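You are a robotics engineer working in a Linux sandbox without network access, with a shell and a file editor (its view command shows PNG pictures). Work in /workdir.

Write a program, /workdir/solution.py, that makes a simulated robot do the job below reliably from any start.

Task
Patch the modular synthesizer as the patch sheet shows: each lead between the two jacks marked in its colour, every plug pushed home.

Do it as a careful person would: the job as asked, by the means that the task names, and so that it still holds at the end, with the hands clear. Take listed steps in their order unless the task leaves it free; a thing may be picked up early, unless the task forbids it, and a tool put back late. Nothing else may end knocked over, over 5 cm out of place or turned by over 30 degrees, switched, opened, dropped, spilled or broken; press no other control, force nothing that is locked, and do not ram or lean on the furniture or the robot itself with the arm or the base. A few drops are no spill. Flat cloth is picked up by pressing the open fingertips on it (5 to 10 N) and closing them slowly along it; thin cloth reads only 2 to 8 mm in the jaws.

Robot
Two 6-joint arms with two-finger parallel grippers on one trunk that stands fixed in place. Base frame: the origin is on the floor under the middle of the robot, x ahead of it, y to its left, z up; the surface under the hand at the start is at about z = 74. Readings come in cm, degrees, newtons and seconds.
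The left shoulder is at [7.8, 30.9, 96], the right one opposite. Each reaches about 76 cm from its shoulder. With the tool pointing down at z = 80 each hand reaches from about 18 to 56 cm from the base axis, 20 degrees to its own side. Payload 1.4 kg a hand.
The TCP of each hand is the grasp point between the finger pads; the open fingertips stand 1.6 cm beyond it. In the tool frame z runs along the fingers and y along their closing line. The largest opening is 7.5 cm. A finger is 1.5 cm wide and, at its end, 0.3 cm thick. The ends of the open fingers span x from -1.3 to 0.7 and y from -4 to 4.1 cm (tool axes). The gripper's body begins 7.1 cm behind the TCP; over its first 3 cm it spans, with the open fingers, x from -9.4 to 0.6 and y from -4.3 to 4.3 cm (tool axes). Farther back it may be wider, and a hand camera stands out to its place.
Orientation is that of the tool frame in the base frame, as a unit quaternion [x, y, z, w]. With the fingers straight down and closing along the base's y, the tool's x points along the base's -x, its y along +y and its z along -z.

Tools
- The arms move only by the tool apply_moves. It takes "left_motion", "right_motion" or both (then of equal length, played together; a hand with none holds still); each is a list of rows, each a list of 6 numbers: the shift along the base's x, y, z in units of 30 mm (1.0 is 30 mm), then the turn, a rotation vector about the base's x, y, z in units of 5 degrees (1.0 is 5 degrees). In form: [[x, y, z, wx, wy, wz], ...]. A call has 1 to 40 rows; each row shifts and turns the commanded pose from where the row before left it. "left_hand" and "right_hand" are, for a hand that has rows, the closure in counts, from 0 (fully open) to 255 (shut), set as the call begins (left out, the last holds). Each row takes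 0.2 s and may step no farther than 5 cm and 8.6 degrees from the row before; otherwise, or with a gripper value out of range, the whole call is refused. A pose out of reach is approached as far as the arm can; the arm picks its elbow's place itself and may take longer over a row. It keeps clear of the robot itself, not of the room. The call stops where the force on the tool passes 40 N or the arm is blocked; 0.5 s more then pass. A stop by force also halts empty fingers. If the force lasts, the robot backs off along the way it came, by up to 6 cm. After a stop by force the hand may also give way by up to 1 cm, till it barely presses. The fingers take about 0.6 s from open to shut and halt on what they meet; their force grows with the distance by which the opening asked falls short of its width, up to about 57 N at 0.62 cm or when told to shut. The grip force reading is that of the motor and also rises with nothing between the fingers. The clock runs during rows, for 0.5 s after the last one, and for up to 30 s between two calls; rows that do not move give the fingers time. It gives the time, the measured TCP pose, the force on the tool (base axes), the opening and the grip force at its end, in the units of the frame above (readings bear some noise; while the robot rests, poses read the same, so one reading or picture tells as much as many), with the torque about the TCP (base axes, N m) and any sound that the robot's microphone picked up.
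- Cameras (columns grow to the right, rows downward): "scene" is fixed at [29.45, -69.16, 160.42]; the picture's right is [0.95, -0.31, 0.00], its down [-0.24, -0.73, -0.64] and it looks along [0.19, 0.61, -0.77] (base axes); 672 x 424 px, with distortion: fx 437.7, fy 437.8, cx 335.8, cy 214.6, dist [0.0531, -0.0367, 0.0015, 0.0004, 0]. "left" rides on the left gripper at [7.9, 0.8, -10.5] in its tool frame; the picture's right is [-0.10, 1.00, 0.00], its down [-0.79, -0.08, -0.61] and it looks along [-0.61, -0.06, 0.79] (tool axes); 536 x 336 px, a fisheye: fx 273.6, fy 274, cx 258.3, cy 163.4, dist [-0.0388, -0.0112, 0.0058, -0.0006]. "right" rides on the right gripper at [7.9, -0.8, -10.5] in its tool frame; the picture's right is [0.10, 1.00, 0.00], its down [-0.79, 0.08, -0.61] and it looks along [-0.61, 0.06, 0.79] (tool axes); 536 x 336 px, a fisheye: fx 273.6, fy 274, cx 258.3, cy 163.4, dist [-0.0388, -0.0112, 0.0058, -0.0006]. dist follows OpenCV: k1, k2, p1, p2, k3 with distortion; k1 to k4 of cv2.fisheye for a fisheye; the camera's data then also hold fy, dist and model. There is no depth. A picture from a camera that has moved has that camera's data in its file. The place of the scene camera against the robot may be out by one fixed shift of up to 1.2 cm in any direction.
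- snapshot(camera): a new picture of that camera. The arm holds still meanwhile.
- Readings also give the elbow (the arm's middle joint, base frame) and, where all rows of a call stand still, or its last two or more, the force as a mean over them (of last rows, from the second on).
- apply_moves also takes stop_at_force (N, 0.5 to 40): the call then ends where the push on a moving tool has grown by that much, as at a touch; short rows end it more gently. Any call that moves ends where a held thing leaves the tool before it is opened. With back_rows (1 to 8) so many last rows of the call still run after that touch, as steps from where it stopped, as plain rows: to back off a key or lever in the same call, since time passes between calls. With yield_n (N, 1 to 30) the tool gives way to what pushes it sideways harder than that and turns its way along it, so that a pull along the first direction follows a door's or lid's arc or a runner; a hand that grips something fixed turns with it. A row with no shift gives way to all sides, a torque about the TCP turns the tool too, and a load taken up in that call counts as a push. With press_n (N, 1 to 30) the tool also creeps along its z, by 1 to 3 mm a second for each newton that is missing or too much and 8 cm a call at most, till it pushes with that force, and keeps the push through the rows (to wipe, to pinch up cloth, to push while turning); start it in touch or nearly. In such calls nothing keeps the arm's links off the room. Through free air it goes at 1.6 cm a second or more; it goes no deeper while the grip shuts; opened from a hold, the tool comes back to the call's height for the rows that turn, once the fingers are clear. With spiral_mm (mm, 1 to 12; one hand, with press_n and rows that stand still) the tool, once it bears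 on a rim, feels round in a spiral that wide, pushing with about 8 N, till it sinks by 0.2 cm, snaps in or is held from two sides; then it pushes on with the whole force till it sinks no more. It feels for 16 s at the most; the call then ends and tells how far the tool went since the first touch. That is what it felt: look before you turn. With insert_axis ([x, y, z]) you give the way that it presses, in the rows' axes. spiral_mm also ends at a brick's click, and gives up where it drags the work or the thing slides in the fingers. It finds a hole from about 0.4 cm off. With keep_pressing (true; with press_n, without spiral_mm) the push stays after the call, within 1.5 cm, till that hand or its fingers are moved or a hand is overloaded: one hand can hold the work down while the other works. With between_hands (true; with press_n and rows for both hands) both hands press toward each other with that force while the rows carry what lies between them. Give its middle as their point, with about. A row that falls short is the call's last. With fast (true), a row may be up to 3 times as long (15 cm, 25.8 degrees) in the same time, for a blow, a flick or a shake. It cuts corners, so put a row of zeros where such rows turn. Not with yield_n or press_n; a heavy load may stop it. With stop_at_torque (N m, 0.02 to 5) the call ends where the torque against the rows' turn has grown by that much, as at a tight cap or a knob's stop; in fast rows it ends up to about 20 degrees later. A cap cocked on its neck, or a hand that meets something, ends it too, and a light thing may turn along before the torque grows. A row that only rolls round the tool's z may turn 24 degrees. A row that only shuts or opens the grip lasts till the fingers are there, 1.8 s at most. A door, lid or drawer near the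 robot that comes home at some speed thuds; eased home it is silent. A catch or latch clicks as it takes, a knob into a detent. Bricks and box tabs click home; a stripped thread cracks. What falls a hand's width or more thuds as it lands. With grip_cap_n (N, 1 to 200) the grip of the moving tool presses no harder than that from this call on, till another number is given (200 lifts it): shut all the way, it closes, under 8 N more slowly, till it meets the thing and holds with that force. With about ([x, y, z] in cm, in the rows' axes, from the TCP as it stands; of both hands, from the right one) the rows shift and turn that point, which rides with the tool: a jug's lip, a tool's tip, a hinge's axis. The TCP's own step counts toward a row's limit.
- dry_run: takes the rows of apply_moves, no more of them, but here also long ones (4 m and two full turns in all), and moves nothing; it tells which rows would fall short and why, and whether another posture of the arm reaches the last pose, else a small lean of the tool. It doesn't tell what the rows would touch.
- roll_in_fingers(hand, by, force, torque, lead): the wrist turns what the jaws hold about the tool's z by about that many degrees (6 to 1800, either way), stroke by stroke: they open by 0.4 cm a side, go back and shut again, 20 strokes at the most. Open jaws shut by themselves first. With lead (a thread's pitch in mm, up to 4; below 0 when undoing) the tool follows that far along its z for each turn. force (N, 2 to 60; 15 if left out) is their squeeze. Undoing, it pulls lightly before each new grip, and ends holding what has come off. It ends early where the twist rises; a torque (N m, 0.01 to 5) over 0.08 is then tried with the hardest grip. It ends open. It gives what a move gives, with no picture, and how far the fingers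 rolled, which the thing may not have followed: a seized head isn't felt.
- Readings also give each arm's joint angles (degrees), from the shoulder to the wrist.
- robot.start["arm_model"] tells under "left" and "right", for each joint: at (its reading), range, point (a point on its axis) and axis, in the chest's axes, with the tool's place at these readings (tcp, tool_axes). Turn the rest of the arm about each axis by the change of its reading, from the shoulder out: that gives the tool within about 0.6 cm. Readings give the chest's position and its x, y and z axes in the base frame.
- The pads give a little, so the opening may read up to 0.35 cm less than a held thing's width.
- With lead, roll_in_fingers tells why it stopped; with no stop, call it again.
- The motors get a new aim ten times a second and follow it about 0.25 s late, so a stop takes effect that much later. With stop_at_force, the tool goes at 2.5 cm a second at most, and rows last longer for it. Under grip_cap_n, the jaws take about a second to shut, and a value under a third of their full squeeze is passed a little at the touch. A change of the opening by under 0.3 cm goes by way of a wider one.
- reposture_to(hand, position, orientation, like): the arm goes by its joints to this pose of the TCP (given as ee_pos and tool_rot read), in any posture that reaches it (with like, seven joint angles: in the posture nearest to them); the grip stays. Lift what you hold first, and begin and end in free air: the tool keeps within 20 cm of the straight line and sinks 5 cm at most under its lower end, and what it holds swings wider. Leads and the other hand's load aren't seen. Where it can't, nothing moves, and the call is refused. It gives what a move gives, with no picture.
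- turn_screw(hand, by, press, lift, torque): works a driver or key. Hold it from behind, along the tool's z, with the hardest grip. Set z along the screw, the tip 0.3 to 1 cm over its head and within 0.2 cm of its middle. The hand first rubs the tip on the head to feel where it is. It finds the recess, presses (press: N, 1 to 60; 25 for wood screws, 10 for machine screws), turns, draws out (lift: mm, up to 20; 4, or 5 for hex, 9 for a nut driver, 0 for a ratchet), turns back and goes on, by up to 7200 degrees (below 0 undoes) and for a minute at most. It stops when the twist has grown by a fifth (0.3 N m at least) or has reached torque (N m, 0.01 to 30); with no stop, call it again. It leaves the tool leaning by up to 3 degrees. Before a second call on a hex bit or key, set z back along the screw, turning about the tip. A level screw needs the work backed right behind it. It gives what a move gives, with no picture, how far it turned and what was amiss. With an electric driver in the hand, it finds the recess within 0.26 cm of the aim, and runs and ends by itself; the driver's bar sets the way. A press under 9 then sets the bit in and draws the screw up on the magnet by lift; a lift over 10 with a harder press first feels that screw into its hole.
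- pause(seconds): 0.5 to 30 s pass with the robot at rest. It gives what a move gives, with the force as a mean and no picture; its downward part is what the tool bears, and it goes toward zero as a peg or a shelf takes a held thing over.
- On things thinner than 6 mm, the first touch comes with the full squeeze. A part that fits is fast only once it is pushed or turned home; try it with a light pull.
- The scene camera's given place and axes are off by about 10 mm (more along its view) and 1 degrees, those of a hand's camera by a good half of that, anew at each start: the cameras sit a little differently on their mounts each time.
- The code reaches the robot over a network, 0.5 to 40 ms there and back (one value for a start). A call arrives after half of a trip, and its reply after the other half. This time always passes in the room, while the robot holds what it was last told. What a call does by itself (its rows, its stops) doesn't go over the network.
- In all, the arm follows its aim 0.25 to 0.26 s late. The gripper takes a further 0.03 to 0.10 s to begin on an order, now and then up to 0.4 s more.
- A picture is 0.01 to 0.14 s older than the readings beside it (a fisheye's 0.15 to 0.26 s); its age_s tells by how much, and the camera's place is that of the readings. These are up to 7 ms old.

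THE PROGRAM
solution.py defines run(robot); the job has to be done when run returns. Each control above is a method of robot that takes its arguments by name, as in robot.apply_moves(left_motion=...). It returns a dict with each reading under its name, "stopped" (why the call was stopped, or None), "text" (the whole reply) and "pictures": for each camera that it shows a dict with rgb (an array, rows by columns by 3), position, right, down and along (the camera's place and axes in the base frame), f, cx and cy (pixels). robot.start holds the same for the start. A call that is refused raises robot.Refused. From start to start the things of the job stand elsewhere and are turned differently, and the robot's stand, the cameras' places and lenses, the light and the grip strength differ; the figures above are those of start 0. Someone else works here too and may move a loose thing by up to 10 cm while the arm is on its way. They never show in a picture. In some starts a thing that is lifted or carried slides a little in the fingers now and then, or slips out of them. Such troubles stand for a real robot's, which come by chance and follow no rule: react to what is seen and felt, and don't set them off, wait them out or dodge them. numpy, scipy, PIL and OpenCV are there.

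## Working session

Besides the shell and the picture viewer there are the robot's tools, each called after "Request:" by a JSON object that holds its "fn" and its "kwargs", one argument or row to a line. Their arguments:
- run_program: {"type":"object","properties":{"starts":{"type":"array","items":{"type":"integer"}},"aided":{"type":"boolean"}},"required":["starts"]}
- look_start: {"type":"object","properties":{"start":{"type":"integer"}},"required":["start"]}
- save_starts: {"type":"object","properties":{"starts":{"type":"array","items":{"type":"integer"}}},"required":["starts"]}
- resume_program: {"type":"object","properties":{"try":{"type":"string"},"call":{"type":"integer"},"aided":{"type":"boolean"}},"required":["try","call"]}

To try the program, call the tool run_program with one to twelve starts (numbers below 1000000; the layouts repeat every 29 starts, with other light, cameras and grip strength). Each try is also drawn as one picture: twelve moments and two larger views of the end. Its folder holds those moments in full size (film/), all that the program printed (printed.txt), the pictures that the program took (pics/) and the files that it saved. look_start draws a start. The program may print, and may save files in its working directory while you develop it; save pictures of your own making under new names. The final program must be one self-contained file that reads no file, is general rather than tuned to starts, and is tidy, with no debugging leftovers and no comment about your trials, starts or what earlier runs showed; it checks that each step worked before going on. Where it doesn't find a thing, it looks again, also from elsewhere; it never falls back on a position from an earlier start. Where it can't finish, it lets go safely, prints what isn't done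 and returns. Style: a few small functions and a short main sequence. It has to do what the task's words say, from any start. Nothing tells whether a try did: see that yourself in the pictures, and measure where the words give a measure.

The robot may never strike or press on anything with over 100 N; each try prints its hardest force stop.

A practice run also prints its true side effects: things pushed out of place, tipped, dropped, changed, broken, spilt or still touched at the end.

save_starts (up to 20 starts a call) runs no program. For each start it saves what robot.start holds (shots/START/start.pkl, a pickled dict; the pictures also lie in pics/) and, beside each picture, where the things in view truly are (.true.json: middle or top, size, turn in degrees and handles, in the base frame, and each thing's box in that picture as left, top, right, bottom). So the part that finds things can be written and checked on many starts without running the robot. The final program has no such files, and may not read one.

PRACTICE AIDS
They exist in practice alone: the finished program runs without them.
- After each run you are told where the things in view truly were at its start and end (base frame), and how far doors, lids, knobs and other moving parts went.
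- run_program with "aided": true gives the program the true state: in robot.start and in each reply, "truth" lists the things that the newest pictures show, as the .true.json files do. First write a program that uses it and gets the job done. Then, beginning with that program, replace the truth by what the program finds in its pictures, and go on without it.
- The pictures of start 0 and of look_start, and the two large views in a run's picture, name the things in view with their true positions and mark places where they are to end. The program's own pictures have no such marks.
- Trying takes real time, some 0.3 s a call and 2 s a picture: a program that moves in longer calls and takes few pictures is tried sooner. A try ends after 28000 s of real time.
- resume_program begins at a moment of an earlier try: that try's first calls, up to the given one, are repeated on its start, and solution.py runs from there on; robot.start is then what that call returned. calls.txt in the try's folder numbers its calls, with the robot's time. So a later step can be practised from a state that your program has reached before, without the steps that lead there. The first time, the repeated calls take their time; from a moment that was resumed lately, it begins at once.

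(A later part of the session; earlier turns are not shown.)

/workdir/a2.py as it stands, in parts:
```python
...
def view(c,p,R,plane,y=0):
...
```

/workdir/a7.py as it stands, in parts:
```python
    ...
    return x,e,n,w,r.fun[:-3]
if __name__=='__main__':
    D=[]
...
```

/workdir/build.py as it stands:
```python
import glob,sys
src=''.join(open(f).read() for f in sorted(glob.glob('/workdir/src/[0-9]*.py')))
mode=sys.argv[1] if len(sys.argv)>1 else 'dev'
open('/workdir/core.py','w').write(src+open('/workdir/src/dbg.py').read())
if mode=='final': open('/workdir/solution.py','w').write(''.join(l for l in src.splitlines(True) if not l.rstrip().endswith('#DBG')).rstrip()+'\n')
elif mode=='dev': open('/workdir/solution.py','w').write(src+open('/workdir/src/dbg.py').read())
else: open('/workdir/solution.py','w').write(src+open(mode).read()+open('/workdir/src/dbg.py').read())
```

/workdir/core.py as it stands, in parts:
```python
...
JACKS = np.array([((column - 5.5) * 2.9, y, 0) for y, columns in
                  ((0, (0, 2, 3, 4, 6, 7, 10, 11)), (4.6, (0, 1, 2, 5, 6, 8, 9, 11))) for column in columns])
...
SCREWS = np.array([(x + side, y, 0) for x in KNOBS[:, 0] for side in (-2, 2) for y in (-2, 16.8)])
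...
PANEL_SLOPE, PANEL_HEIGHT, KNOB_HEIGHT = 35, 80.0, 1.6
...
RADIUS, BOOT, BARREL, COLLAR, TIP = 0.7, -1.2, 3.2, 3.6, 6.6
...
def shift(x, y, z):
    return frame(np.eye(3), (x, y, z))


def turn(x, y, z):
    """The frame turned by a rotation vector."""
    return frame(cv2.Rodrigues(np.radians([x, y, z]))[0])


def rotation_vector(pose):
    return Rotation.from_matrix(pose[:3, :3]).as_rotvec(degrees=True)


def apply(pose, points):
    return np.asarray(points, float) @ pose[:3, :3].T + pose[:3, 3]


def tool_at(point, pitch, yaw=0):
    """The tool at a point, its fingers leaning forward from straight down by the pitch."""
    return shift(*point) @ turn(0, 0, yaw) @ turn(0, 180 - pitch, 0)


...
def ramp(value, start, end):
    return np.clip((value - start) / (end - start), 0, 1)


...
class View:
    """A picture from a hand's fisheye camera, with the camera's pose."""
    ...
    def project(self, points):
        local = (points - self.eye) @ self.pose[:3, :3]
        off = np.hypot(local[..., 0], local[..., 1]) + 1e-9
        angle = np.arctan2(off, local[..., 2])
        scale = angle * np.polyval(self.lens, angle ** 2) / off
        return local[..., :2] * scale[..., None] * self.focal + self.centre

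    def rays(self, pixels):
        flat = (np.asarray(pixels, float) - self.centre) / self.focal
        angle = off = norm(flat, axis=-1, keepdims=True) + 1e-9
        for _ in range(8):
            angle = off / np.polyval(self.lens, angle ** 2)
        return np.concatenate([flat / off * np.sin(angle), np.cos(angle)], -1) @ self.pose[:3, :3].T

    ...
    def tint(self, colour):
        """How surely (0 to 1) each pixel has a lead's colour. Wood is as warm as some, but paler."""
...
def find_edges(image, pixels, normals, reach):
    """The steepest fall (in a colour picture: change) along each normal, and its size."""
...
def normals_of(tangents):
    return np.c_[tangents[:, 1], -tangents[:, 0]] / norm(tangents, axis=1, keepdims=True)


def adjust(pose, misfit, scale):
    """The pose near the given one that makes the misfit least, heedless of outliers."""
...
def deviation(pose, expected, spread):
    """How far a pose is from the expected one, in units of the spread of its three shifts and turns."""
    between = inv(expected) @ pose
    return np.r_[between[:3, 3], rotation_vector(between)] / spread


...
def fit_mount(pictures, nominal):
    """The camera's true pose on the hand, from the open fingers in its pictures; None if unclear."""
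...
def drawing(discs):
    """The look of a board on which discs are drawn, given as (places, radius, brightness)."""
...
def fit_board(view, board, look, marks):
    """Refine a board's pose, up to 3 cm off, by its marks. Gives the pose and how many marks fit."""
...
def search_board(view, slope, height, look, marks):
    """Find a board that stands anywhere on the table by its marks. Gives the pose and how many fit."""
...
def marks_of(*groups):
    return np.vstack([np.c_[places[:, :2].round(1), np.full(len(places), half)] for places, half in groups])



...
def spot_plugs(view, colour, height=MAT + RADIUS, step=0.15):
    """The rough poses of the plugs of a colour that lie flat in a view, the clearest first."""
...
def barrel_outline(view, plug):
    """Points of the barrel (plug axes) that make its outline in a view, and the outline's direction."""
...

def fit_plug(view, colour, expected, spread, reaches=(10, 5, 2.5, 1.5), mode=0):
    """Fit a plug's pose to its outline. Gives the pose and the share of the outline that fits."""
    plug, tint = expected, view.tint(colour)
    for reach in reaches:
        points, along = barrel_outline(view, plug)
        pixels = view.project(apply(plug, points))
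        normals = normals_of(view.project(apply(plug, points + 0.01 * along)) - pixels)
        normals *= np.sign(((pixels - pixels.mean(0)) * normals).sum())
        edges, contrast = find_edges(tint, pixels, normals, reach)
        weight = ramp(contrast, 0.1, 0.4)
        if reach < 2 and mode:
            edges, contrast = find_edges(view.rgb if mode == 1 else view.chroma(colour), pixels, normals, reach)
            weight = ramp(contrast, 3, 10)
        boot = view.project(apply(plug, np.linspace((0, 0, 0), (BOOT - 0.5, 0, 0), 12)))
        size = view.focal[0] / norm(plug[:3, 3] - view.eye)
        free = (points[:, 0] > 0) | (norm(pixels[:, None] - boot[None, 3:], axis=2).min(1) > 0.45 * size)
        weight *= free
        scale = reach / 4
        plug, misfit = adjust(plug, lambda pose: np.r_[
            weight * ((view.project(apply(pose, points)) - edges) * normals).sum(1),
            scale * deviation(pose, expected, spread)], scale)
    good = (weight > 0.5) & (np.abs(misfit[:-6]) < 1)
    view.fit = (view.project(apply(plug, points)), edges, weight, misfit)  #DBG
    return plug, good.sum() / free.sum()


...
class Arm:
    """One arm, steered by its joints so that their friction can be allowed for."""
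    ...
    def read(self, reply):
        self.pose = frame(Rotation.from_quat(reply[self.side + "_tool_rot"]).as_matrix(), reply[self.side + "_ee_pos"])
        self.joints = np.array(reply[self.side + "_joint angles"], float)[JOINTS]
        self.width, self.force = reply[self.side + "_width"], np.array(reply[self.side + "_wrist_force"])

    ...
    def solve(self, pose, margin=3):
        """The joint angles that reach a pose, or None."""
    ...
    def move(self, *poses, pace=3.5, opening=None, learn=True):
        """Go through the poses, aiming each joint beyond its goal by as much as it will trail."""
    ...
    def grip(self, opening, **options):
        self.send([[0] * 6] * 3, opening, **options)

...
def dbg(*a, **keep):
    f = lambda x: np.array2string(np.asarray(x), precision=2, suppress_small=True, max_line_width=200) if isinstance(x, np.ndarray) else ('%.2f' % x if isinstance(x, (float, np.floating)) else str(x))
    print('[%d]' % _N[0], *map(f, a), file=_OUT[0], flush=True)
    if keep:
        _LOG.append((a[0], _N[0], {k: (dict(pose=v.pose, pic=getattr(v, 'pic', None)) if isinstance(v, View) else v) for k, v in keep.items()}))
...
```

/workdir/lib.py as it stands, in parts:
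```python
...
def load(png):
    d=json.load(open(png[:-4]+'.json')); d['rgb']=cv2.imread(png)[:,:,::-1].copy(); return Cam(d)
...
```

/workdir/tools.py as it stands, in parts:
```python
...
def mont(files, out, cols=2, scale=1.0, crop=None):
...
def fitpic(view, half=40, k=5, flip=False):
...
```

Request:
{"fn": "run_program", "kwargs": {
  "starts": [0,1,10]
}}

```text
start 0: the program ran to its end; ended at 142 s after 159 calls; force stops 0; side effects: none; picture: runs/009_start0/film.png
truly, at the start (base frame, cm): red patch lead middle [36.5, 34.0, 75.2]; red plug middle [51.1, 36.1, 75.6], turned -90.0 degrees; red plug middle [51.1, 31.9, 75.6], turned -90.0 degrees; blue patch lead middle [34.8, -25.9, 75.2]; blue plug middle [49.3, -23.3, 75.6], turned -88.0 degrees; blue plug middle [49.5, -27.5, 75.6], turned -88.0 degrees; yellow patch lead middle [36.5, 25.6, 75.2]; yellow plug middle [51.1, 27.7, 75.6], turned -90.0 degrees; green patch lead middle [36.5, 42.4, 75.2]; green plug middle [51.1, 44.5, 75.6], turned -90.0 degrees; green plug middle [51.1, 40.3, 75.6], turned -90.0 degrees; purple patch lead middle [35.5, -42.7, 75.2]; purple plug middle [50.0, -40.0, 75.6], turned -88.0 degrees; purple plug middle [50.1, -44.2, 75.6], turned -88.0 degrees; orange patch lead middle [35.1, -34.3, 75.2]; orange plug middle [49.6, -31.7, 75.6], turned -88.0 degrees
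truly, at the end (base frame, cm): red patch lead middle [36.5, 34.0, 75.2]; red plug middle [51.1, 36.1, 75.6], turned -90.0 degrees; red plug middle [51.1, 31.9, 75.6], turned -90.0 degrees; blue patch lead middle [34.8, -25.9, 75.2]; blue plug middle [49.3, -23.3, 75.6], turned -88.0 degrees; blue plug middle [49.5, -27.5, 75.6], turned -88.0 degrees; yellow patch lead middle [36.5, 25.6, 75.2]; yellow plug middle [51.1, 27.7, 75.6], turned -90.0 degrees; yellow plug middle [51.1, 23.5, 75.6], turned -90.0 degrees; green patch lead middle [36.5, 42.4, 75.2]; green plug middle [51.1, 44.5, 75.6], turned -90.0 degrees; green plug middle [51.1, 40.3, 75.6], turned -90.0 degrees; purple patch lead middle [35.5, -42.7, 75.2]; purple plug middle [50.0, -40.0, 75.6], turned -88.0 degrees; purple plug middle [50.1, -44.2, 75.6], turned -88.0 degrees; orange patch lead middle [35.1, -34.3, 75.2]
real time 254 s, cpu 19 s

start 1: the program ran to its end; ended at 146 s after 159 calls; force stops 0; side effects: none; picture: runs/009_start1/film.png
truly, at the start (base frame, cm): red patch lead middle [36.9, 54.9, 75.2]; red plug middle [51.6, 56.1, 75.6], turned -93.0 degrees; red plug middle [51.3, 51.9, 75.6], turned -93.0 degrees; blue patch lead middle [38.4, -5.4, 75.2]; blue plug middle [53.0, -3.6, 75.6], turned -91.0 degrees; blue plug middle [52.9, -7.8, 75.6], turned -91.0 degrees; yellow patch lead middle [36.4, 46.5, 75.2]; yellow plug middle [51.1, 47.7, 75.6], turned -93.0 degrees; yellow plug middle [50.8, 43.6, 75.6], turned -93.0 degrees; green patch lead middle [37.3, 63.3, 75.2]; green plug middle [52.0, 64.5, 75.6], turned -93.0 degrees; green plug middle [51.8, 60.3, 75.6], turned -93.0 degrees; purple patch lead middle [38.0, -22.2, 75.2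]; purple plug middle [52.7, -20.4, 75.6], turned -91.0 degrees; purple plug middle [52.6, -24.6, 75.6], turned -91.0 degrees; orange patch lead middle [38.2, -13.8, 75.2]
truly, at the end (base frame, cm): red patch lead middle [36.9, 54.9, 75.2]; red plug middle [51.6, 56.1, 75.6], turned -93.0 degrees; red plug middle [51.3, 51.9, 75.6], turned -93.0 degrees; blue patch lead middle [38.4, -5.4, 75.2]; blue plug middle [53.0, -3.6, 75.6], turned -91.0 degrees; blue plug middle [52.9, -7.8, 75.6], turned -91.0 degrees; yellow patch lead middle [36.4, 46.5, 75.2]; yellow plug middle [51.1, 47.7, 75.6], turned -93.0 degrees; green patch lead middle [37.3, 63.3, 75.2]; green plug middle [52.0, 64.5, 75.6], turned -93.0 degrees; green plug middle [51.8, 60.3, 75.6], turned -93.0 degrees; purple patch lead middle [38.0, -22.2, 75.2]; purple plug middle [52.7, -20.4, 75.6], turned -91.0 degrees; purple plug middle [52.6, -24.6, 75.6], turned -91.0 degrees; orange patch lead middle [38.2, -13.8, 75.2]; orange plug middle [52.8, -12.0, 75.6], turned -91.0 degrees
real time 256 s, cpu 20 s

start 10: the program crashed; ended at 6 s after 4 calls; force stops 0; side effects: none; picture: runs/009_start10/film.png
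truly, at the start (base frame, cm): red patch lead middle [40.2, 28.0, 75.2]; red plug middle [54.8, 30.4, 75.6], turned -89.0 degrees; red plug middle [54.9, 26.2, 75.6], turned -89.0 degrees; blue patch lead middle [43.3, -31.8, 75.2]; blue plug middle [57.8, -29.2, 75.6], turned -88.0 degrees; blue plug middle [58.0, -33.4, 75.6], turned -88.0 degrees; yellow patch lead middle [40.4, 19.6, 75.2]; yellow plug middle [54.9, 22.0, 75.6], turned -89.0 degrees; yellow plug middle [55.0, 17.8, 75.6], turned -89.0 degrees; green patch lead middle [40.0, 36.4, 75.2]; green plug middle [54.6, 38.8, 75.6], turned -89.0 degrees; green plug middle [54.7, 34.6, 75.6], turned -89.0 degrees; purple patch lead middle [44.0, -48.6, 75.2]; purple plug middle [58.5, -46.0, 75.6], turned -88.0 degrees; purple plug middle [58.6, -50.2, 75.6], turned -88.0 degrees; orange patch lead middle [43.6, -40.2, 75.2]
truly, at the end (base frame, cm): red patch lead middle [40.2, 28.0, 75.2]; red plug middle [54.8, 30.4, 75.6], turned -89.0 degrees; red plug middle [54.9, 26.2, 75.6], turned -89.0 degrees; blue patch lead middle [43.3, -31.8, 75.2]; blue plug middle [57.8, -29.2, 75.6], turned -88.0 degrees; blue plug middle [58.0, -33.4, 75.6], turned -88.0 degrees; yellow patch lead middle [40.4, 19.6, 75.2]; yellow plug middle [54.9, 22.0, 75.6], turned -89.0 degrees; yellow plug middle [55.0, 17.8, 75.6], turned -89.0 degrees; green patch lead middle [40.0, 36.4, 75.2]; green plug middle [54.6, 38.8, 75.6], turned -89.0 degrees; green plug middle [54.7, 34.6, 75.6], turned -89.0 degrees; purple patch lead middle [44.0, -48.6, 75.2]; purple plug middle [58.5, -46.0, 75.6], turned -88.0 degrees; purple plug middle [58.6, -50.2, 75.6], turned -88.0 degrees; orange patch lead middle [43.6, -40.2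, 75.2]
real time 8 s, cpu 3 s
Traceback (most recent call last):
  File "solution.py", line 496, in run
    try: _run(_Rec(robot))
         ~~~~^^^^^^^^^^^^^
  File "solution.py", line 452, in run
    L.move(panel @ shift(-8, 3, 11) @ turn(0, 0, 90) @ turn(0, 180 + 44, 0))
    ~~~~~~^^^^^^^^^^^^^^^^^^^^^^^^^^^^^^^^^^^^^^^^^^^^^^^^^^^^^^^^^^^^^^^^^^
  File "solution.py", line 420, in move
    raise Trouble(f"the {self.side} arm cannot reach {pose[:3, 3].round()}")
<run_path>.Trouble: the left arm cannot reach [44.  1. 91.]
```

```bash
cd /workdir; cat > t3.py <<'EOF'
from core import *
import pickle,sys
class R: pass
def arm(i,side='left'):
    r=R(); r.start=pickle.load(open(f'shots/{i%29}/start.pkl','rb')); return Arm(r,side)
def plot(series,out,W=1400,H=150):
    M=np.full((H*len(series),W,3),255,np.uint8)
    for k,ss in enumerate(series):
        lo=min(s.min() for s in ss); hi=max(s.max() for s in ss)
        for s,c in zip(ss,((0,0,255),(255,0,0),(0,160,0))):
            P=np.c_[np.linspace(40,W-10,len(s)),k*H+H-8-(s-lo)/(hi-lo)*(H-16)].astype(np.int32); cv2.polylines(M,[P],False,c,1,cv2.LINE_AA)
            for p in P: cv2.circle(M,tuple(p.tolist()),2,c,-1)
        cv2.putText(M,'%.1f'%(hi-lo),(2,k*H+14),0,.45,(0,0,0))
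    cv2.imwrite(out,M)
if __name__=='__main__':
  for i in (0,1):
    rec=pickle.load(open(f'runs/009_start{i}/log.pkl','rb'))[-1][2]['rec']; A=arm(i)
    aim,q1,q2=(np.array([r[k] for r in rec]) for k in('aim','q1','q2'))
    print('creep',(q2-q1)[::5].round(2)); print([r['n'] for r in rec])
    P0=rec[0]['panel']; true=np.array([A.solve(P0@inv(r['panel'])@r['pose'],0) for r in rec])
    plot([(aim[:,j],q2[:,j],true[:,j]) for j in range(6)],f'tmp/p{i}.png')
EOF
python3 t3.py
```

```text
creep [[-0.    0.06 -0.11  0.05  0.   -0.  ]
 [ 0.   -0.05 -0.02 -0.03  0.06  0.01]
 [-0.02 -0.03  0.09 -0.06  0.   -0.02]
 [-0.   -0.04  0.11 -0.07  0.   -0.  ]
 [-0.   -0.18  0.25 -0.22 -0.03 -0.12]
 [-0.    0.06 -0.13  0.07  0.   -0.  ]
 [-0.   -0.02  0.04 -0.07 -0.1  -0.12]
 [-0.05  0.15 -0.27  0.23 -0.05  0.06]
 [ 0.05 -0.08  0.13 -0.05 -0.   -0.07]
 [-0.02  0.01 -0.02  0.01 -0.   -0.02]
 [ 0.   -0.    0.03 -0.02  0.   -0.  ]
 [-0.05  0.08 -0.07  0.09 -0.05  0.06]
 [-0.01 -0.01 -0.03  0.04  0.   -0.01]
 [ 0.01 -0.03  0.14 -0.11 -0.    0.01]]
[27, 26, 27, 27, 27, 27, 28, 26, 25, 25, 25, 26, 26, 26, 26, 26, 26, 26, 23, 24, 24, 24, 25, 26, 29, 29, 29, 29, 29, 29, 26, 30, 28, 29, 30, 30, 31, 36, 34, 34, 32, 30, 28, 28, 32, 32, 32, 32, 32, 33, 33, 32, 28, 28, 28, 29, 28, 29, 28, 29, 31, 31, 31, 33, 32, 31, 31, 31, 31, 29]
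creep [[ 0.    0.1  -0.07  0.09  0.    0.  ]
 [-0.02  0.04 -0.12  0.09  0.   -0.02]
 [ 0.01 -0.04  0.08 -0.02  0.11  0.02]
 [ 0.    0.01  0.52 -0.39  0.34  0.04]
 [ 0.09 -0.02  0.02  0.01  0.11 -0.01]
 [-0.06 -0.1   0.09 -0.11 -0.1  -0.08]
 [ 0.02 -0.04  0.07 -0.02 -0.    0.02]
 [-0.01  0.04 -0.09  0.04  0.   -0.01]
 [-0.02 -0.03  0.04 -0.02 -0.11 -0.14]
 [-0.03  0.02 -0.04  0.01 -0.    0.09]
 [ 0.   -0.02  0.03 -0.01  0.    0.  ]
 [-0.03 -0.15  0.22 -0.18 -0.    0.08]
 [ 0.02 -0.03  0.02  0.    0.11  0.02]
 [-0.    0.07 -0.    0.05  0.    0.01]]
[31, 31, 28, 28, 31, 30, 30, 30, 27, 27, 27, 29, 28, 28, 28, 28, 28, 27, 28, 28, 28, 28, 28, 28, 29, 29, 29, 30, 31, 33, 31, 33, 34, 36, 36, 36, 36, 37, 37, 37, 36, 36, 34, 31, 35, 35, 35, 35, 35, 36, 36, 34, 33, 32, 32, 33, 31, 33, 33, 34, 36, 36, 36, 35, 35, 35, 35, 33, 33, 33]
```

View /workdir/tmp/p0.png

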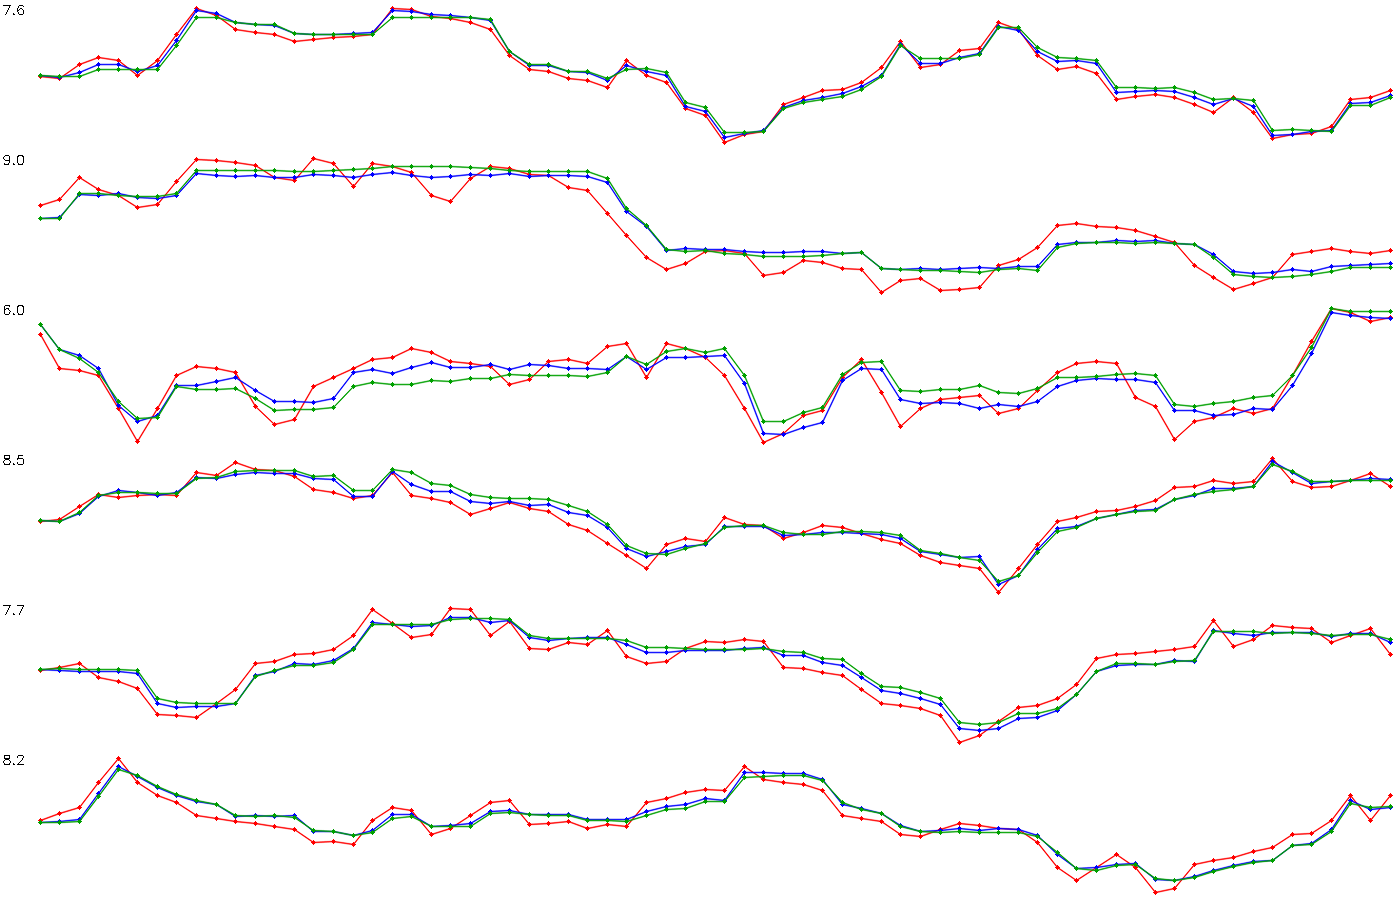

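View /workdir/tmp/p1.png

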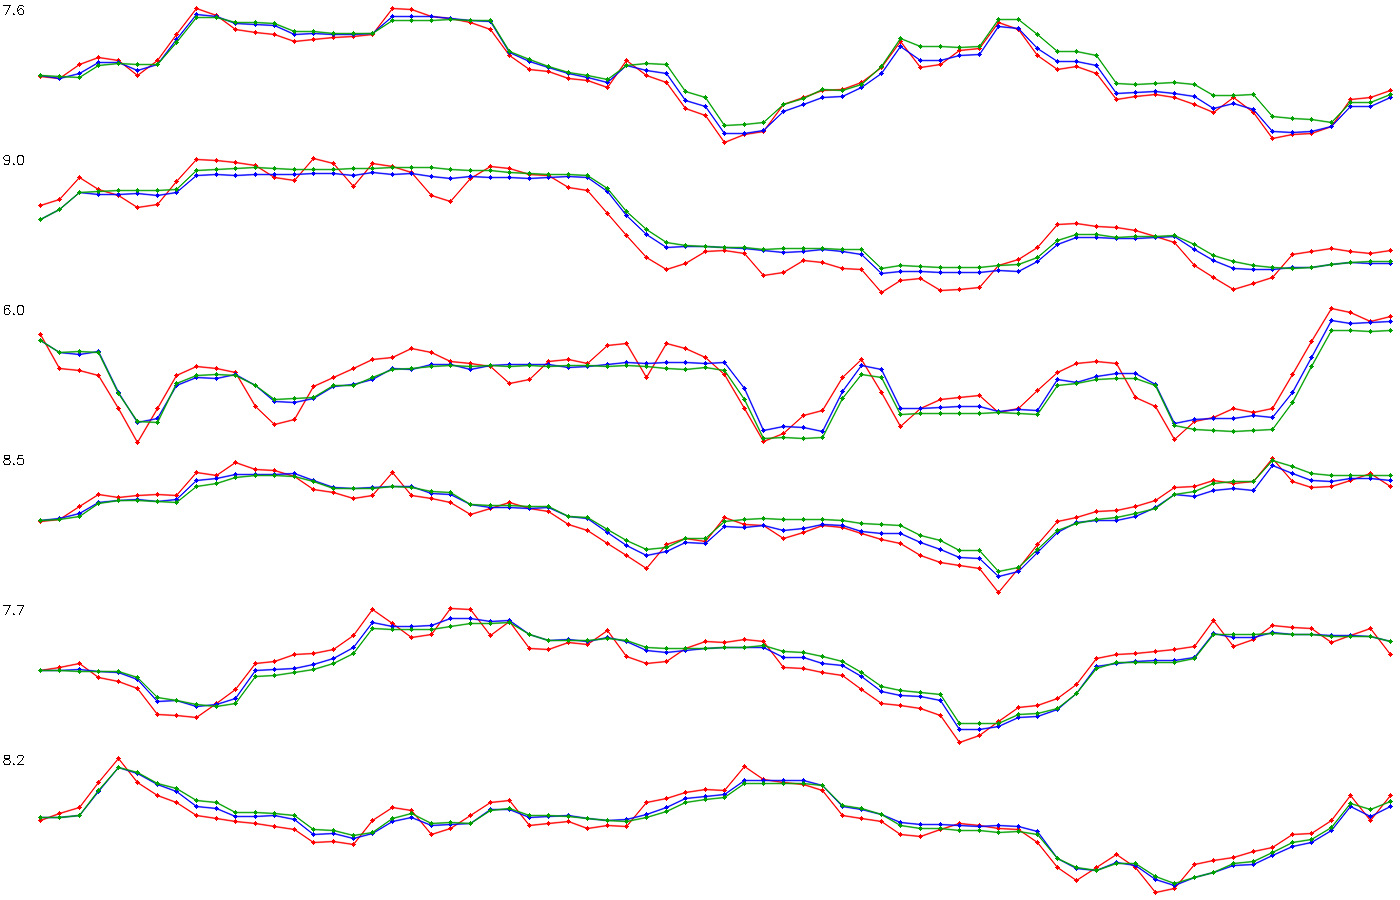

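```bash
cd /workdir
python3 - <<'EOF'
p='/workdir/src/3_plugs.py'; s=open(p).read()
s=s[:s.index('def fit_plug')]+'''def centre_plug(view, colour, plug, reach):
    """Shift a plug across the line of sight, by up to the reach, onto the best patch of its colour."""
    outline = view.project(apply(plug, barrel_outline(view, plug)[0]))
    middle = apply(plug, (BARREL / 2, 0, 0))
    pixel, size = view.project(middle), view.focal[0] / norm(middle - view.eye)
    half, reach = int(np.abs(outline - pixel).max() + 0.6 * size), int(reach * size) + 1
    inside = cv2.fillConvexPoly(np.zeros((2 * half + 1,) * 2, np.uint8), cv2.convexHull(np.int32(outline - pixel + half + 0.5)), 1)
    gap = cv2.distanceTransform(1 - inside, cv2.DIST_L2, 3)
    around = (gap > 1) & (gap < 0.5 * size)
    patch = cv2.getRectSubPix(view.tint(colour), (2 * (half + reach) + 1,) * 2, pixel.tolist())
    score = cv2.matchTemplate(patch, np.float32(inside / inside.sum() - around / around.sum()), cv2.TM_CCORR)
    score -= 0.1 * ((np.indices(score.shape) - reach) ** 2).sum(0) / reach ** 2
    found = pixel + np.array(np.unravel_index(score.argmax(), score.shape))[::-1] - reach
    return shift(*view.eye + view.rays(found) * norm(middle - view.eye) - middle) @ plug, score.max()


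def fit_plug(view, colour, expected, spread, reach=2.0, grey=0.7):
    """Fit a plug's pose to its outline. Gives the pose and the share of the outline that fits."""
    plug, score = centre_plug(view, colour, expected, reach)
    image = view.rgb - grey * view.rgb.mean(2, keepdims=True)
    for reach in (4, 2.5, 1.5, 1.5):
        points, along = barrel_outline(view, plug)
        pixels = view.project(apply(plug, points))
        normals = normals_of(view.project(apply(plug, points + 0.01 * along)) - pixels)
        edges, contrast = find_edges(image, pixels, normals, reach)
        boot = view.project(apply(plug, np.linspace((-0.3, 0, 0), (BOOT - 0.5, 0, 0), 12)))
        size = view.focal[0] / norm(plug[:3, 3] - view.eye)
        free = (points[:, 0] > 0) | (norm(pixels[:, None] - boot, axis=2).min(1) > 0.45 * size)
        weight, scale = ramp(contrast, 2, 8) * free, reach / 4
        plug, misfit = adjust(plug, lambda pose: np.r_[
            weight * ((view.project(apply(pose, points)) - edges) * normals).sum(1),
            scale * deviation(pose, expected, spread)], scale)
    good = (weight > 0.5) & (np.abs(misfit[:-6]) < 1)
    view.fit = (view.project(apply(plug, points)), edges, weight, misfit)  #DBG
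    return plug, good.sum() / free.sum() * (score > 0.3)

'''
open(p,'w').write(s)
EOF
cat > t2.py <<'EOF'
from core import *
import pickle,time,sys
from tools import *
log=pickle.load(open('runs/008_start0/log.pkl','rb'))
L=[l for l in log if l[0]=='plug']
ims=[]
for c,y in (('yellow',27.4),('red',31.6)):
  for grey in (.7,1):
    p=shift(47.5,y,75.6)
    for l in L[:5]:
        v=View(l[2]['v']['pic'],l[2]['v']['pose'])
        q,g=fit_plug(v,c,p,np.array([1,1,1,1,5,5]),grey=grey); dbg(c,grey,g,q[:3,3],rotation_vector(q),np.std(v.fit[3]))
        ims.append(fitpic(v,32,4)); p=shift(*q[:3,3])
mont(ims,'tmp/m.png',5)
EOF
python3 build.py; python3 t2.py
```

```text
[0] yellow 0.70 1.00 [49.65 27.94 75.04] [-0.    1.21  0.62] 0.15
[0] yellow 0.70 1.00 [49.47 27.61 75.41] [-0.01 -0.46  0.54] 0.17
[0] yellow 0.70 0.85 [48.89 27.55 76.29] [0.01 0.03 0.48] 0.25
[0] yellow 0.70 0.74 [48.64 27.48 76.17] [-0.04 -0.88  0.18] 0.31
[0] yellow 0.70 0.00 [46.51 26.59 75.98] [-0.01  3.93  7.45] 0.28
[0] yellow 1 1.00 [49.62 27.95 75.07] [0.   1.72 0.52] 0.16
[0] yellow 1 1.00 [49.51 27.6  75.36] [-0.   -0.34  0.44] 0.18
[0] yellow 1 0.85 [48.83 27.57 76.32] [-0.01  0.43  0.25] 0.24
[0] yellow 1 0.72 [48.54 27.48 76.19] [-0.03 -0.73 -0.04] 0.22
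[0] yellow 1 0.00 [48.01 26.27 75.49] [-0.01  6.21 -0.27] 0.26
[0] red 0.70 1.00 [49.41 32.28 75.39] [0.01 3.55 1.78] 0.15
[0] red 0.70 1.00 [49.1  31.94 75.77] [0.03 1.88 1.22] 0.12
[0] red 0.70 0.95 [48.68 31.75 76.37] [0.04 0.62 1.63] 0.21
[0] red 0.70 0.82 [48.37 31.62 76.24] [-0.04 -0.39  1.95] 0.26
[0] red 0.70 0.47 [48.85 31.91 75.98] [-0.02  1.61  5.3 ] 0.19
[0] red 1 1.00 [49.37 32.28 75.44] [0.02 3.8  1.74] 0.19
[0] red 1 1.00 [49.14 31.94 75.74] [0.03 1.62 1.17] 0.12
[0] red 1 1.00 [48.77 31.75 76.33] [0.05 0.51 1.58] 0.19
[0] red 1 0.85 [48.39 31.62 76.24] [-0.01 -0.28  1.87] 0.22
[0] red 1 0.43 [48.57 31.9  76.03] [-0.01  3.4   5.38] 0.12
```

View /workdir/tmp/m.png

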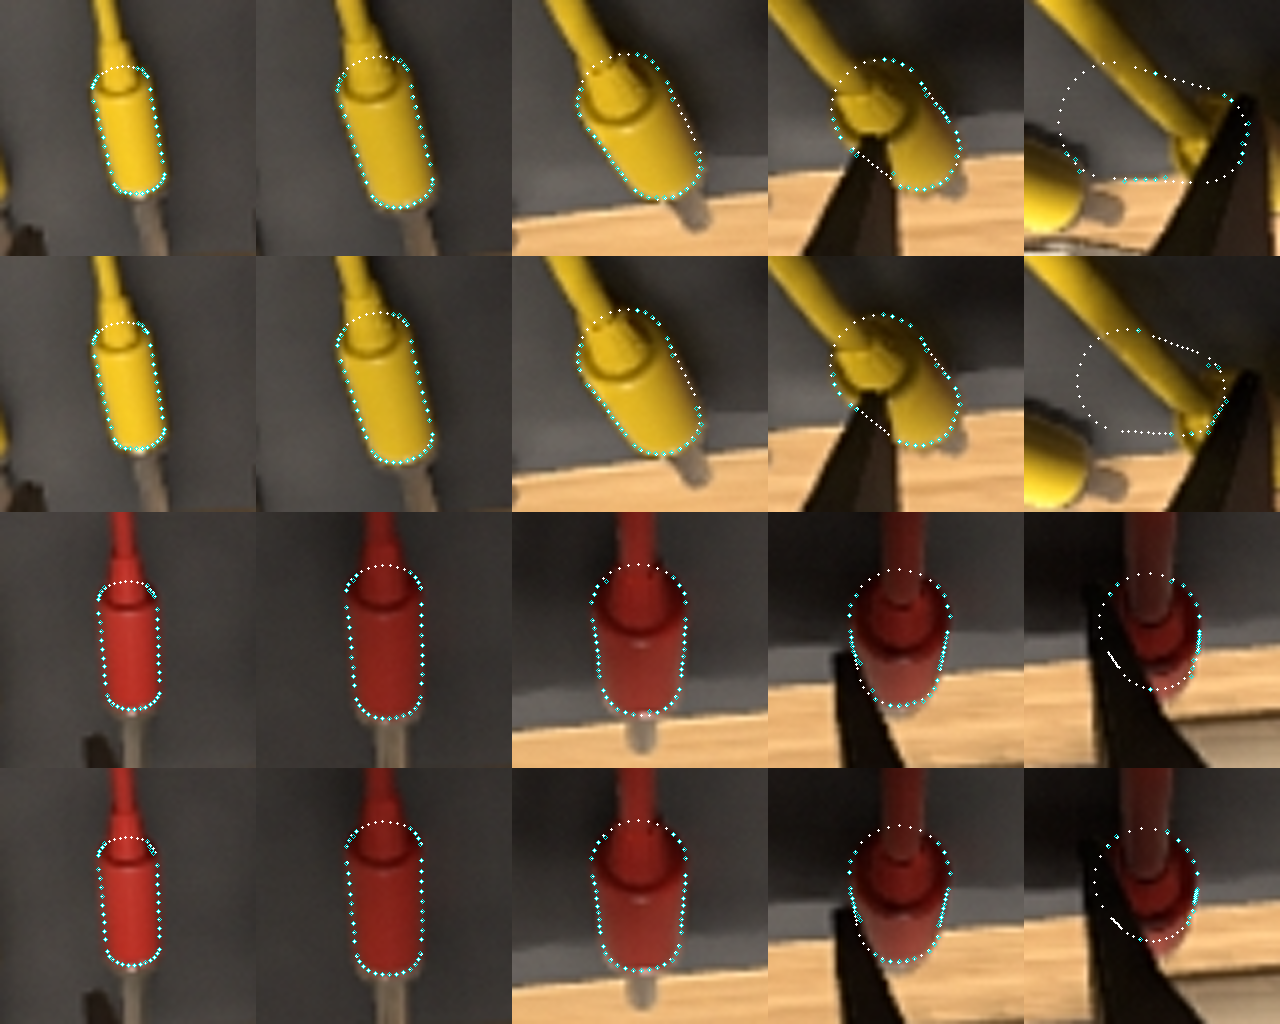

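```bash
cd /workdir; cat > x1.py <<'EOF'

def grasp_pose(pitch, along=0.0, below=0.6):
    t = np.radians(pitch)
    return tool_at((along, 0, 1.6 * np.cos(t) + 0.7 * np.sin(t) - below), pitch)

def run(robot):
    look=drawing([(JACKS,.85,1),(JACKS,.4,-.2),(SCREWS,.22,1)]); marks=marks_of((JACKS,1.1),(SCREWS,.5))
    L = Arm(robot, "left"); C = "yellow"
    L.move(tool_at((30, 12, 103), 10)); v = L.look(); pose1 = L.pose
    L.move(tool_at((33, 45, 99), 6)); v2 = L.look()
    m = fit_mount(L.pictures, L.mount)
    if m is not None: L.mount = m
    panel, n = search_board(View(v.pic, pose1 @ L.mount), PANEL_SLOPE, PANEL_HEIGHT, look, marks)
    v = View(v2.pic, L.pose @ L.mount)
    plug = max(spot_plugs(v, C)[:2], key=lambda p: p[1, 3])
    dbg("rough", plug[:3, 3], v=v, mount=L.mount)
    L.move(plug @ tool_at((-4, 0, 14), 10), opening=3.6)
    for pose, spread in ((tool_at((-1, 0, 7), 25), 2.5), (shift(0, 0, 4) @ grasp_pose(46), 1), (shift(0, 0, 1.8) @ grasp_pose(46), .6), (grasp_pose(46), .5), (None, .4)):
        v = L.look()
        plug, good = fit_plug(v, C, plug, np.array([spread, spread, spread, 1, 3, 5]), reach=spread + .3)
        dbg("plug", good, plug[:3, 3], rotation_vector(plug), "tool in plug", (inv(plug) @ L.pose)[:3, 3], v=v, plug=plug, tool=L.pose)
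        if good < .5 and pose is not None: return
        if pose is not None: L.move(plug @ pose, pace=2)
    L.grip(0)
    held = inv(L.pose) @ plug
    def see():
        nonlocal held
        v = L.look()
        p, good = fit_plug(v, C, L.pose @ held, np.array([.3, .05, .3, 1, 5, 1]), reach=.4)
        held = inv(L.pose) @ p
        dbg("held", good, L.width, inv(held)[:3, 3], rotation_vector(inv(held) @ tool_at((0, 0, 0), 46).T), v=v, tool=L.pose, held=held)
        return v
    see()
    L.move(shift(0, 0, 4) @ L.pose); see()
    def plugged(panel, jack, depth): return panel @ shift(*JACKS[jack]) @ turn(0, 0, 90) @ turn(0, 90, 0) @ shift(depth - TIP, 0, 0)
    up = plugged(panel, 2, -9) @ inv(held)
    L.move(tool_at((L.pose[0, 3] - 5, L.pose[1, 3], up[2, 3]), 0), up); 
    for depth in (-4, -2, -1, -0.5, None):
        v = see(); panel, n = fit_board(v, panel, look, marks)
        rel = inv(plugged(panel, 2, 0)) @ L.pose @ held
        dbg("panel", n, "tip", apply(rel, (TIP, 0, 0)) - (TIP, 0, 0), rotation_vector(rel), panel=panel)
        if n < 8: return
        if depth: L.move(plugged(panel, 2, depth) @ inv(held), pace=1)
    robot.snapshot(camera="scene")
EOF
python3 build.py x1.py
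```

```text
(no output)
```

Request:
{"fn": "run_program", "kwargs": {
  "starts": [0],
  "aided": true
}}

```text
start 0: the program ran to its end; ended at 34 s after 29 calls; force stops 0; side effects: sy yellow a is still touched; picture: runs/010_start0/film.png
truly, at the start (base frame, cm): red patch lead middle [36.5, 34.0, 75.2]; red plug middle [51.1, 36.1, 75.6], turned -90.0 degrees; red plug middle [51.1, 31.9, 75.6], turned -90.0 degrees; blue patch lead middle [34.8, -25.9, 75.2]; blue plug middle [49.3, -23.3, 75.6], turned -88.0 degrees; blue plug middle [49.5, -27.5, 75.6], turned -88.0 degrees; yellow patch lead middle [36.5, 25.6, 75.2]; yellow plug middle [51.1, 27.7, 75.6], turned -90.0 degrees; green patch lead middle [36.5, 42.4, 75.2]; green plug middle [51.1, 44.5, 75.6], turned -90.0 degrees; green plug middle [51.1, 40.3, 75.6], turned -90.0 degrees; purple patch lead middle [35.5, -42.7, 75.2]; purple plug middle [50.0, -40.0, 75.6], turned -88.0 degrees; purple plug middle [50.1, -44.2, 75.6], turned -88.0 degrees; orange patch lead middle [35.1, -34.3, 75.2]; orange plug middle [49.6, -31.7, 75.6], turned -88.0 degrees
truly, at the end (base frame, cm): red patch lead middle [36.5, 34.0, 75.2]; red plug middle [51.1, 36.1, 75.6], turned -90.0 degrees; red plug middle [51.1, 31.9, 75.6], turned -90.0 degrees; blue patch lead middle [34.8, -25.9, 75.2]; blue plug middle [49.3, -23.3, 75.6], turned -88.0 degrees; blue plug middle [49.5, -27.5, 75.6], turned -88.0 degrees; yellow patch lead middle [33.0, 15.5, 78.9]; yellow plug middle [39.3, 8.4, 83.7], turned -90.0 degrees; green patch lead middle [36.5, 42.4, 75.2]; green plug middle [51.1, 44.5, 75.6], turned -90.0 degrees; green plug middle [51.1, 40.3, 75.6], turned -90.0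 degrees; purple patch lead middle [35.5, -42.7, 75.2]; purple plug middle [50.0, -40.0, 75.6], turned -88.0 degrees; purple plug middle [50.1, -44.2, 75.6], turned -88.0 degrees; orange patch lead middle [35.1, -34.3, 75.2]; orange plug middle [49.6, -31.7, 75.6], turned -88.0 degrees
real time 69 s, cpu 4 s
```

```bash
cd /workdir; d=$(ls -d runs/*_start0 | tail -1); cut -c1-150 $d/dbg.txt; python3 -c "
from tools import *
mont(sorted(glob.glob('$d/pics/0*_left.png'))[6:]+sorted(glob.glob('$d/pics/0*_scene.png'))[1:],'tmp/m.png',3,0.8)"
```

```text
[1]   move left 14 [ 30.05  11.54 102.81] err [ 0.05 -0.46 -0.19] [ 0.02  0.02 -0.23] dq [61.16  0.79 -4.5  -4.58  5.76 60.17] qerr [ 0.64  0.61 -0.3 
[3]   move left 14 [32.76 44.89 98.93] err [-0.24 -0.11 -0.07] [0.21 0.38 0.36] dq [-62.77   3.56   4.8   -5.63  -8.61 -62.02] qerr [ 0.17 -0.26  0.5 
[4] mount [-0.09 -0.58 -0.22] [-0.25 -0.03  0.02] [0.9  0.92]
[4] spot yellow 0.99 [49.88 25.29 75.6 ] 0.00
[4] spot yellow 0.97 [48.68 29.34 75.6 ] 0.00
[4] spot yellow 0.73 [48.08 25.44 75.6 ] 170.00
[4] spot yellow 0.69 [28.88 25.59 75.6 ] -180.00
[4] rough [47.08 29.34 75.6 ]
[5]   move left 10 [43.22 29.47 89.56] err [ 0.14  0.13 -0.04] [-0.11 -0.1  -0.01] dq [ 27.66  12.66   4.48 -22.15   2.47  27.27] qerr [-0.26  0.24 -0
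[6] plug 0.97 [49.76 28.01 74.75] [-0.    0.81  0.42] tool in plug [-6.74  1.51 14.71]
[7]   move left 9 [48.74 28.3  81.83] err [-0.12  0.3   0.06] [0.22 0.17 0.22] dq [  2.17   6.61  11.03 -31.69   1.35   2.22] qerr [-0.37 -0.21  0.07 
[8] plug 1.00 [49.02 27.51 75.71] [-0.01  1.44  0.41] tool in plug [-0.43  0.8   6.11]
[9]   move left 10 [48.94 27.42 80.45] err [-0.21 -0.09 -0.28] [-0.22  0.4   0.12] dq [  1.7   -6.07  23.83 -38.24   1.75   0.51] qerr [ 0.1   0.17  0
[10] plug 0.92 [48.56 27.42 76.37] [-0.04  1.12  0.62] tool in plug [ 0.3  -0.    4.08]
[11]   move left 4 [48.49 27.45 79.04] err [-0.12  0.03 -0.15] [-0.08  0.58 -0.05] dq [ 0.17  1.91  1.92 -4.4   0.28  0.05] qerr [-0.17  0.09 -0.12  0
[12] plug 0.87 [48.6  27.41 76.15] [-0.01 -3.03  1.89] tool in plug [0.05 0.04 2.89]
[13]   move left 5 [48.56 27.27 77.36] err [ 0.02 -0.14  0.19] [ 0.03 -0.41 -0.14] dq [  0.72   4.42   4.39 -13.44   1.88   1.  ] qerr [ 0.28 -0.32  0
[14] plug 0.00 [48.29 27.31 76.23] [ 0.04 -3.25  1.23] tool in plug [ 0.34 -0.04  1.11]
[16] held 0.56 1.28 [0.47 0.   1.18] [ 0.25 -1.15  4.94]
[17]   move left 5 [48.71 27.33 81.64] err [0.19 0.02 0.3 ] [-0.15 -0.36  0.05] dq [ 0.01 -8.53 -0.83  9.4   0.02  0.04] qerr [-0.01 -0.37 -0.37  0.4 
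[18] held 0.00 1.28 [ 0.31 -0.    1.19] [ 0.2  -3.06  4.83]
[19]   move left 20 [34.32  8.   93.06] err [ 0.01 -0.12 -0.31] [ 0.33 -0.   -0.62] dq [30.69 -1.79  3.67  3.25  1.35 31.01] qerr [ 0.3   0.56 -0.22 -
[20] held 0.70 1.28 [0.14 0.   1.24] [ 0.04 -5.77  4.61]
[20] panel 27 tip [-8.31 -0.1   0.23] [ 0.19  2.7  -0.16]
[21]   move left 8 [36.72  7.9  89.29] err [ 0.25 -0.12 -0.08] [-0.68 -0.27 -0.32] dq [-1.13  2.79  3.45 -8.69  1.52 -0.75] qerr [-0.17  0.11 -0.15 -0
[22] held 0.74 1.28 [0.11 0.01 1.24] [-0.02 -5.63  4.68]
[22] panel 28 tip [-3.88 -0.08  0.35] [-0.07 -0.56 -0.5 ]
[23]   move left 5 [37.56  7.98 87.45] err [-0.08  0.09 -0.16] [ 0.22  0.04 -0.23] dq [-0.65  3.28 -1.35 -1.22  0.05 -0.46] qerr [ 0.05 -0.08  0.55 -0
[24] held 0.74 1.28 [0.13 0.01 1.24] [-0.08 -5.63  4.73]
[24] panel 29 tip [-1.92  0.07 -0.15] [ 0.11  0.14 -0.17]
[25]   move left 4 [38.08  7.84 86.86] err [-0.13 -0.02  0.06] [-0.06 -0.08 -0.09] dq [-0.32  1.75 -1.5  -0.3   0.16 -0.06] qerr [ 0.12 -0.45  0.6  -0
[26] held 0.70 1.28 [0.14 0.01 1.24] [-0.13 -5.85  4.64]
[26] panel 28 tip [-1.14 -0.01 -0.05] [ 0.26  0.11 -0.05]
[27]   move left 4 [38.53  7.87 86.37] err [ 0.03  0.04 -0.  ] [ 0.13  0.1  -0.12] dq [-0.32  1.01 -0.62 -0.5   0.01 -0.12] qerr [-0.08  0.19 -0.28  0
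[28] held 0.72 1.28 [0.15 0.01 1.24] [-0.16 -5.84  4.69]
[28] panel 27 tip [-0.48  0.07  0.07] [ 0.19  0.07 -0.02]
```

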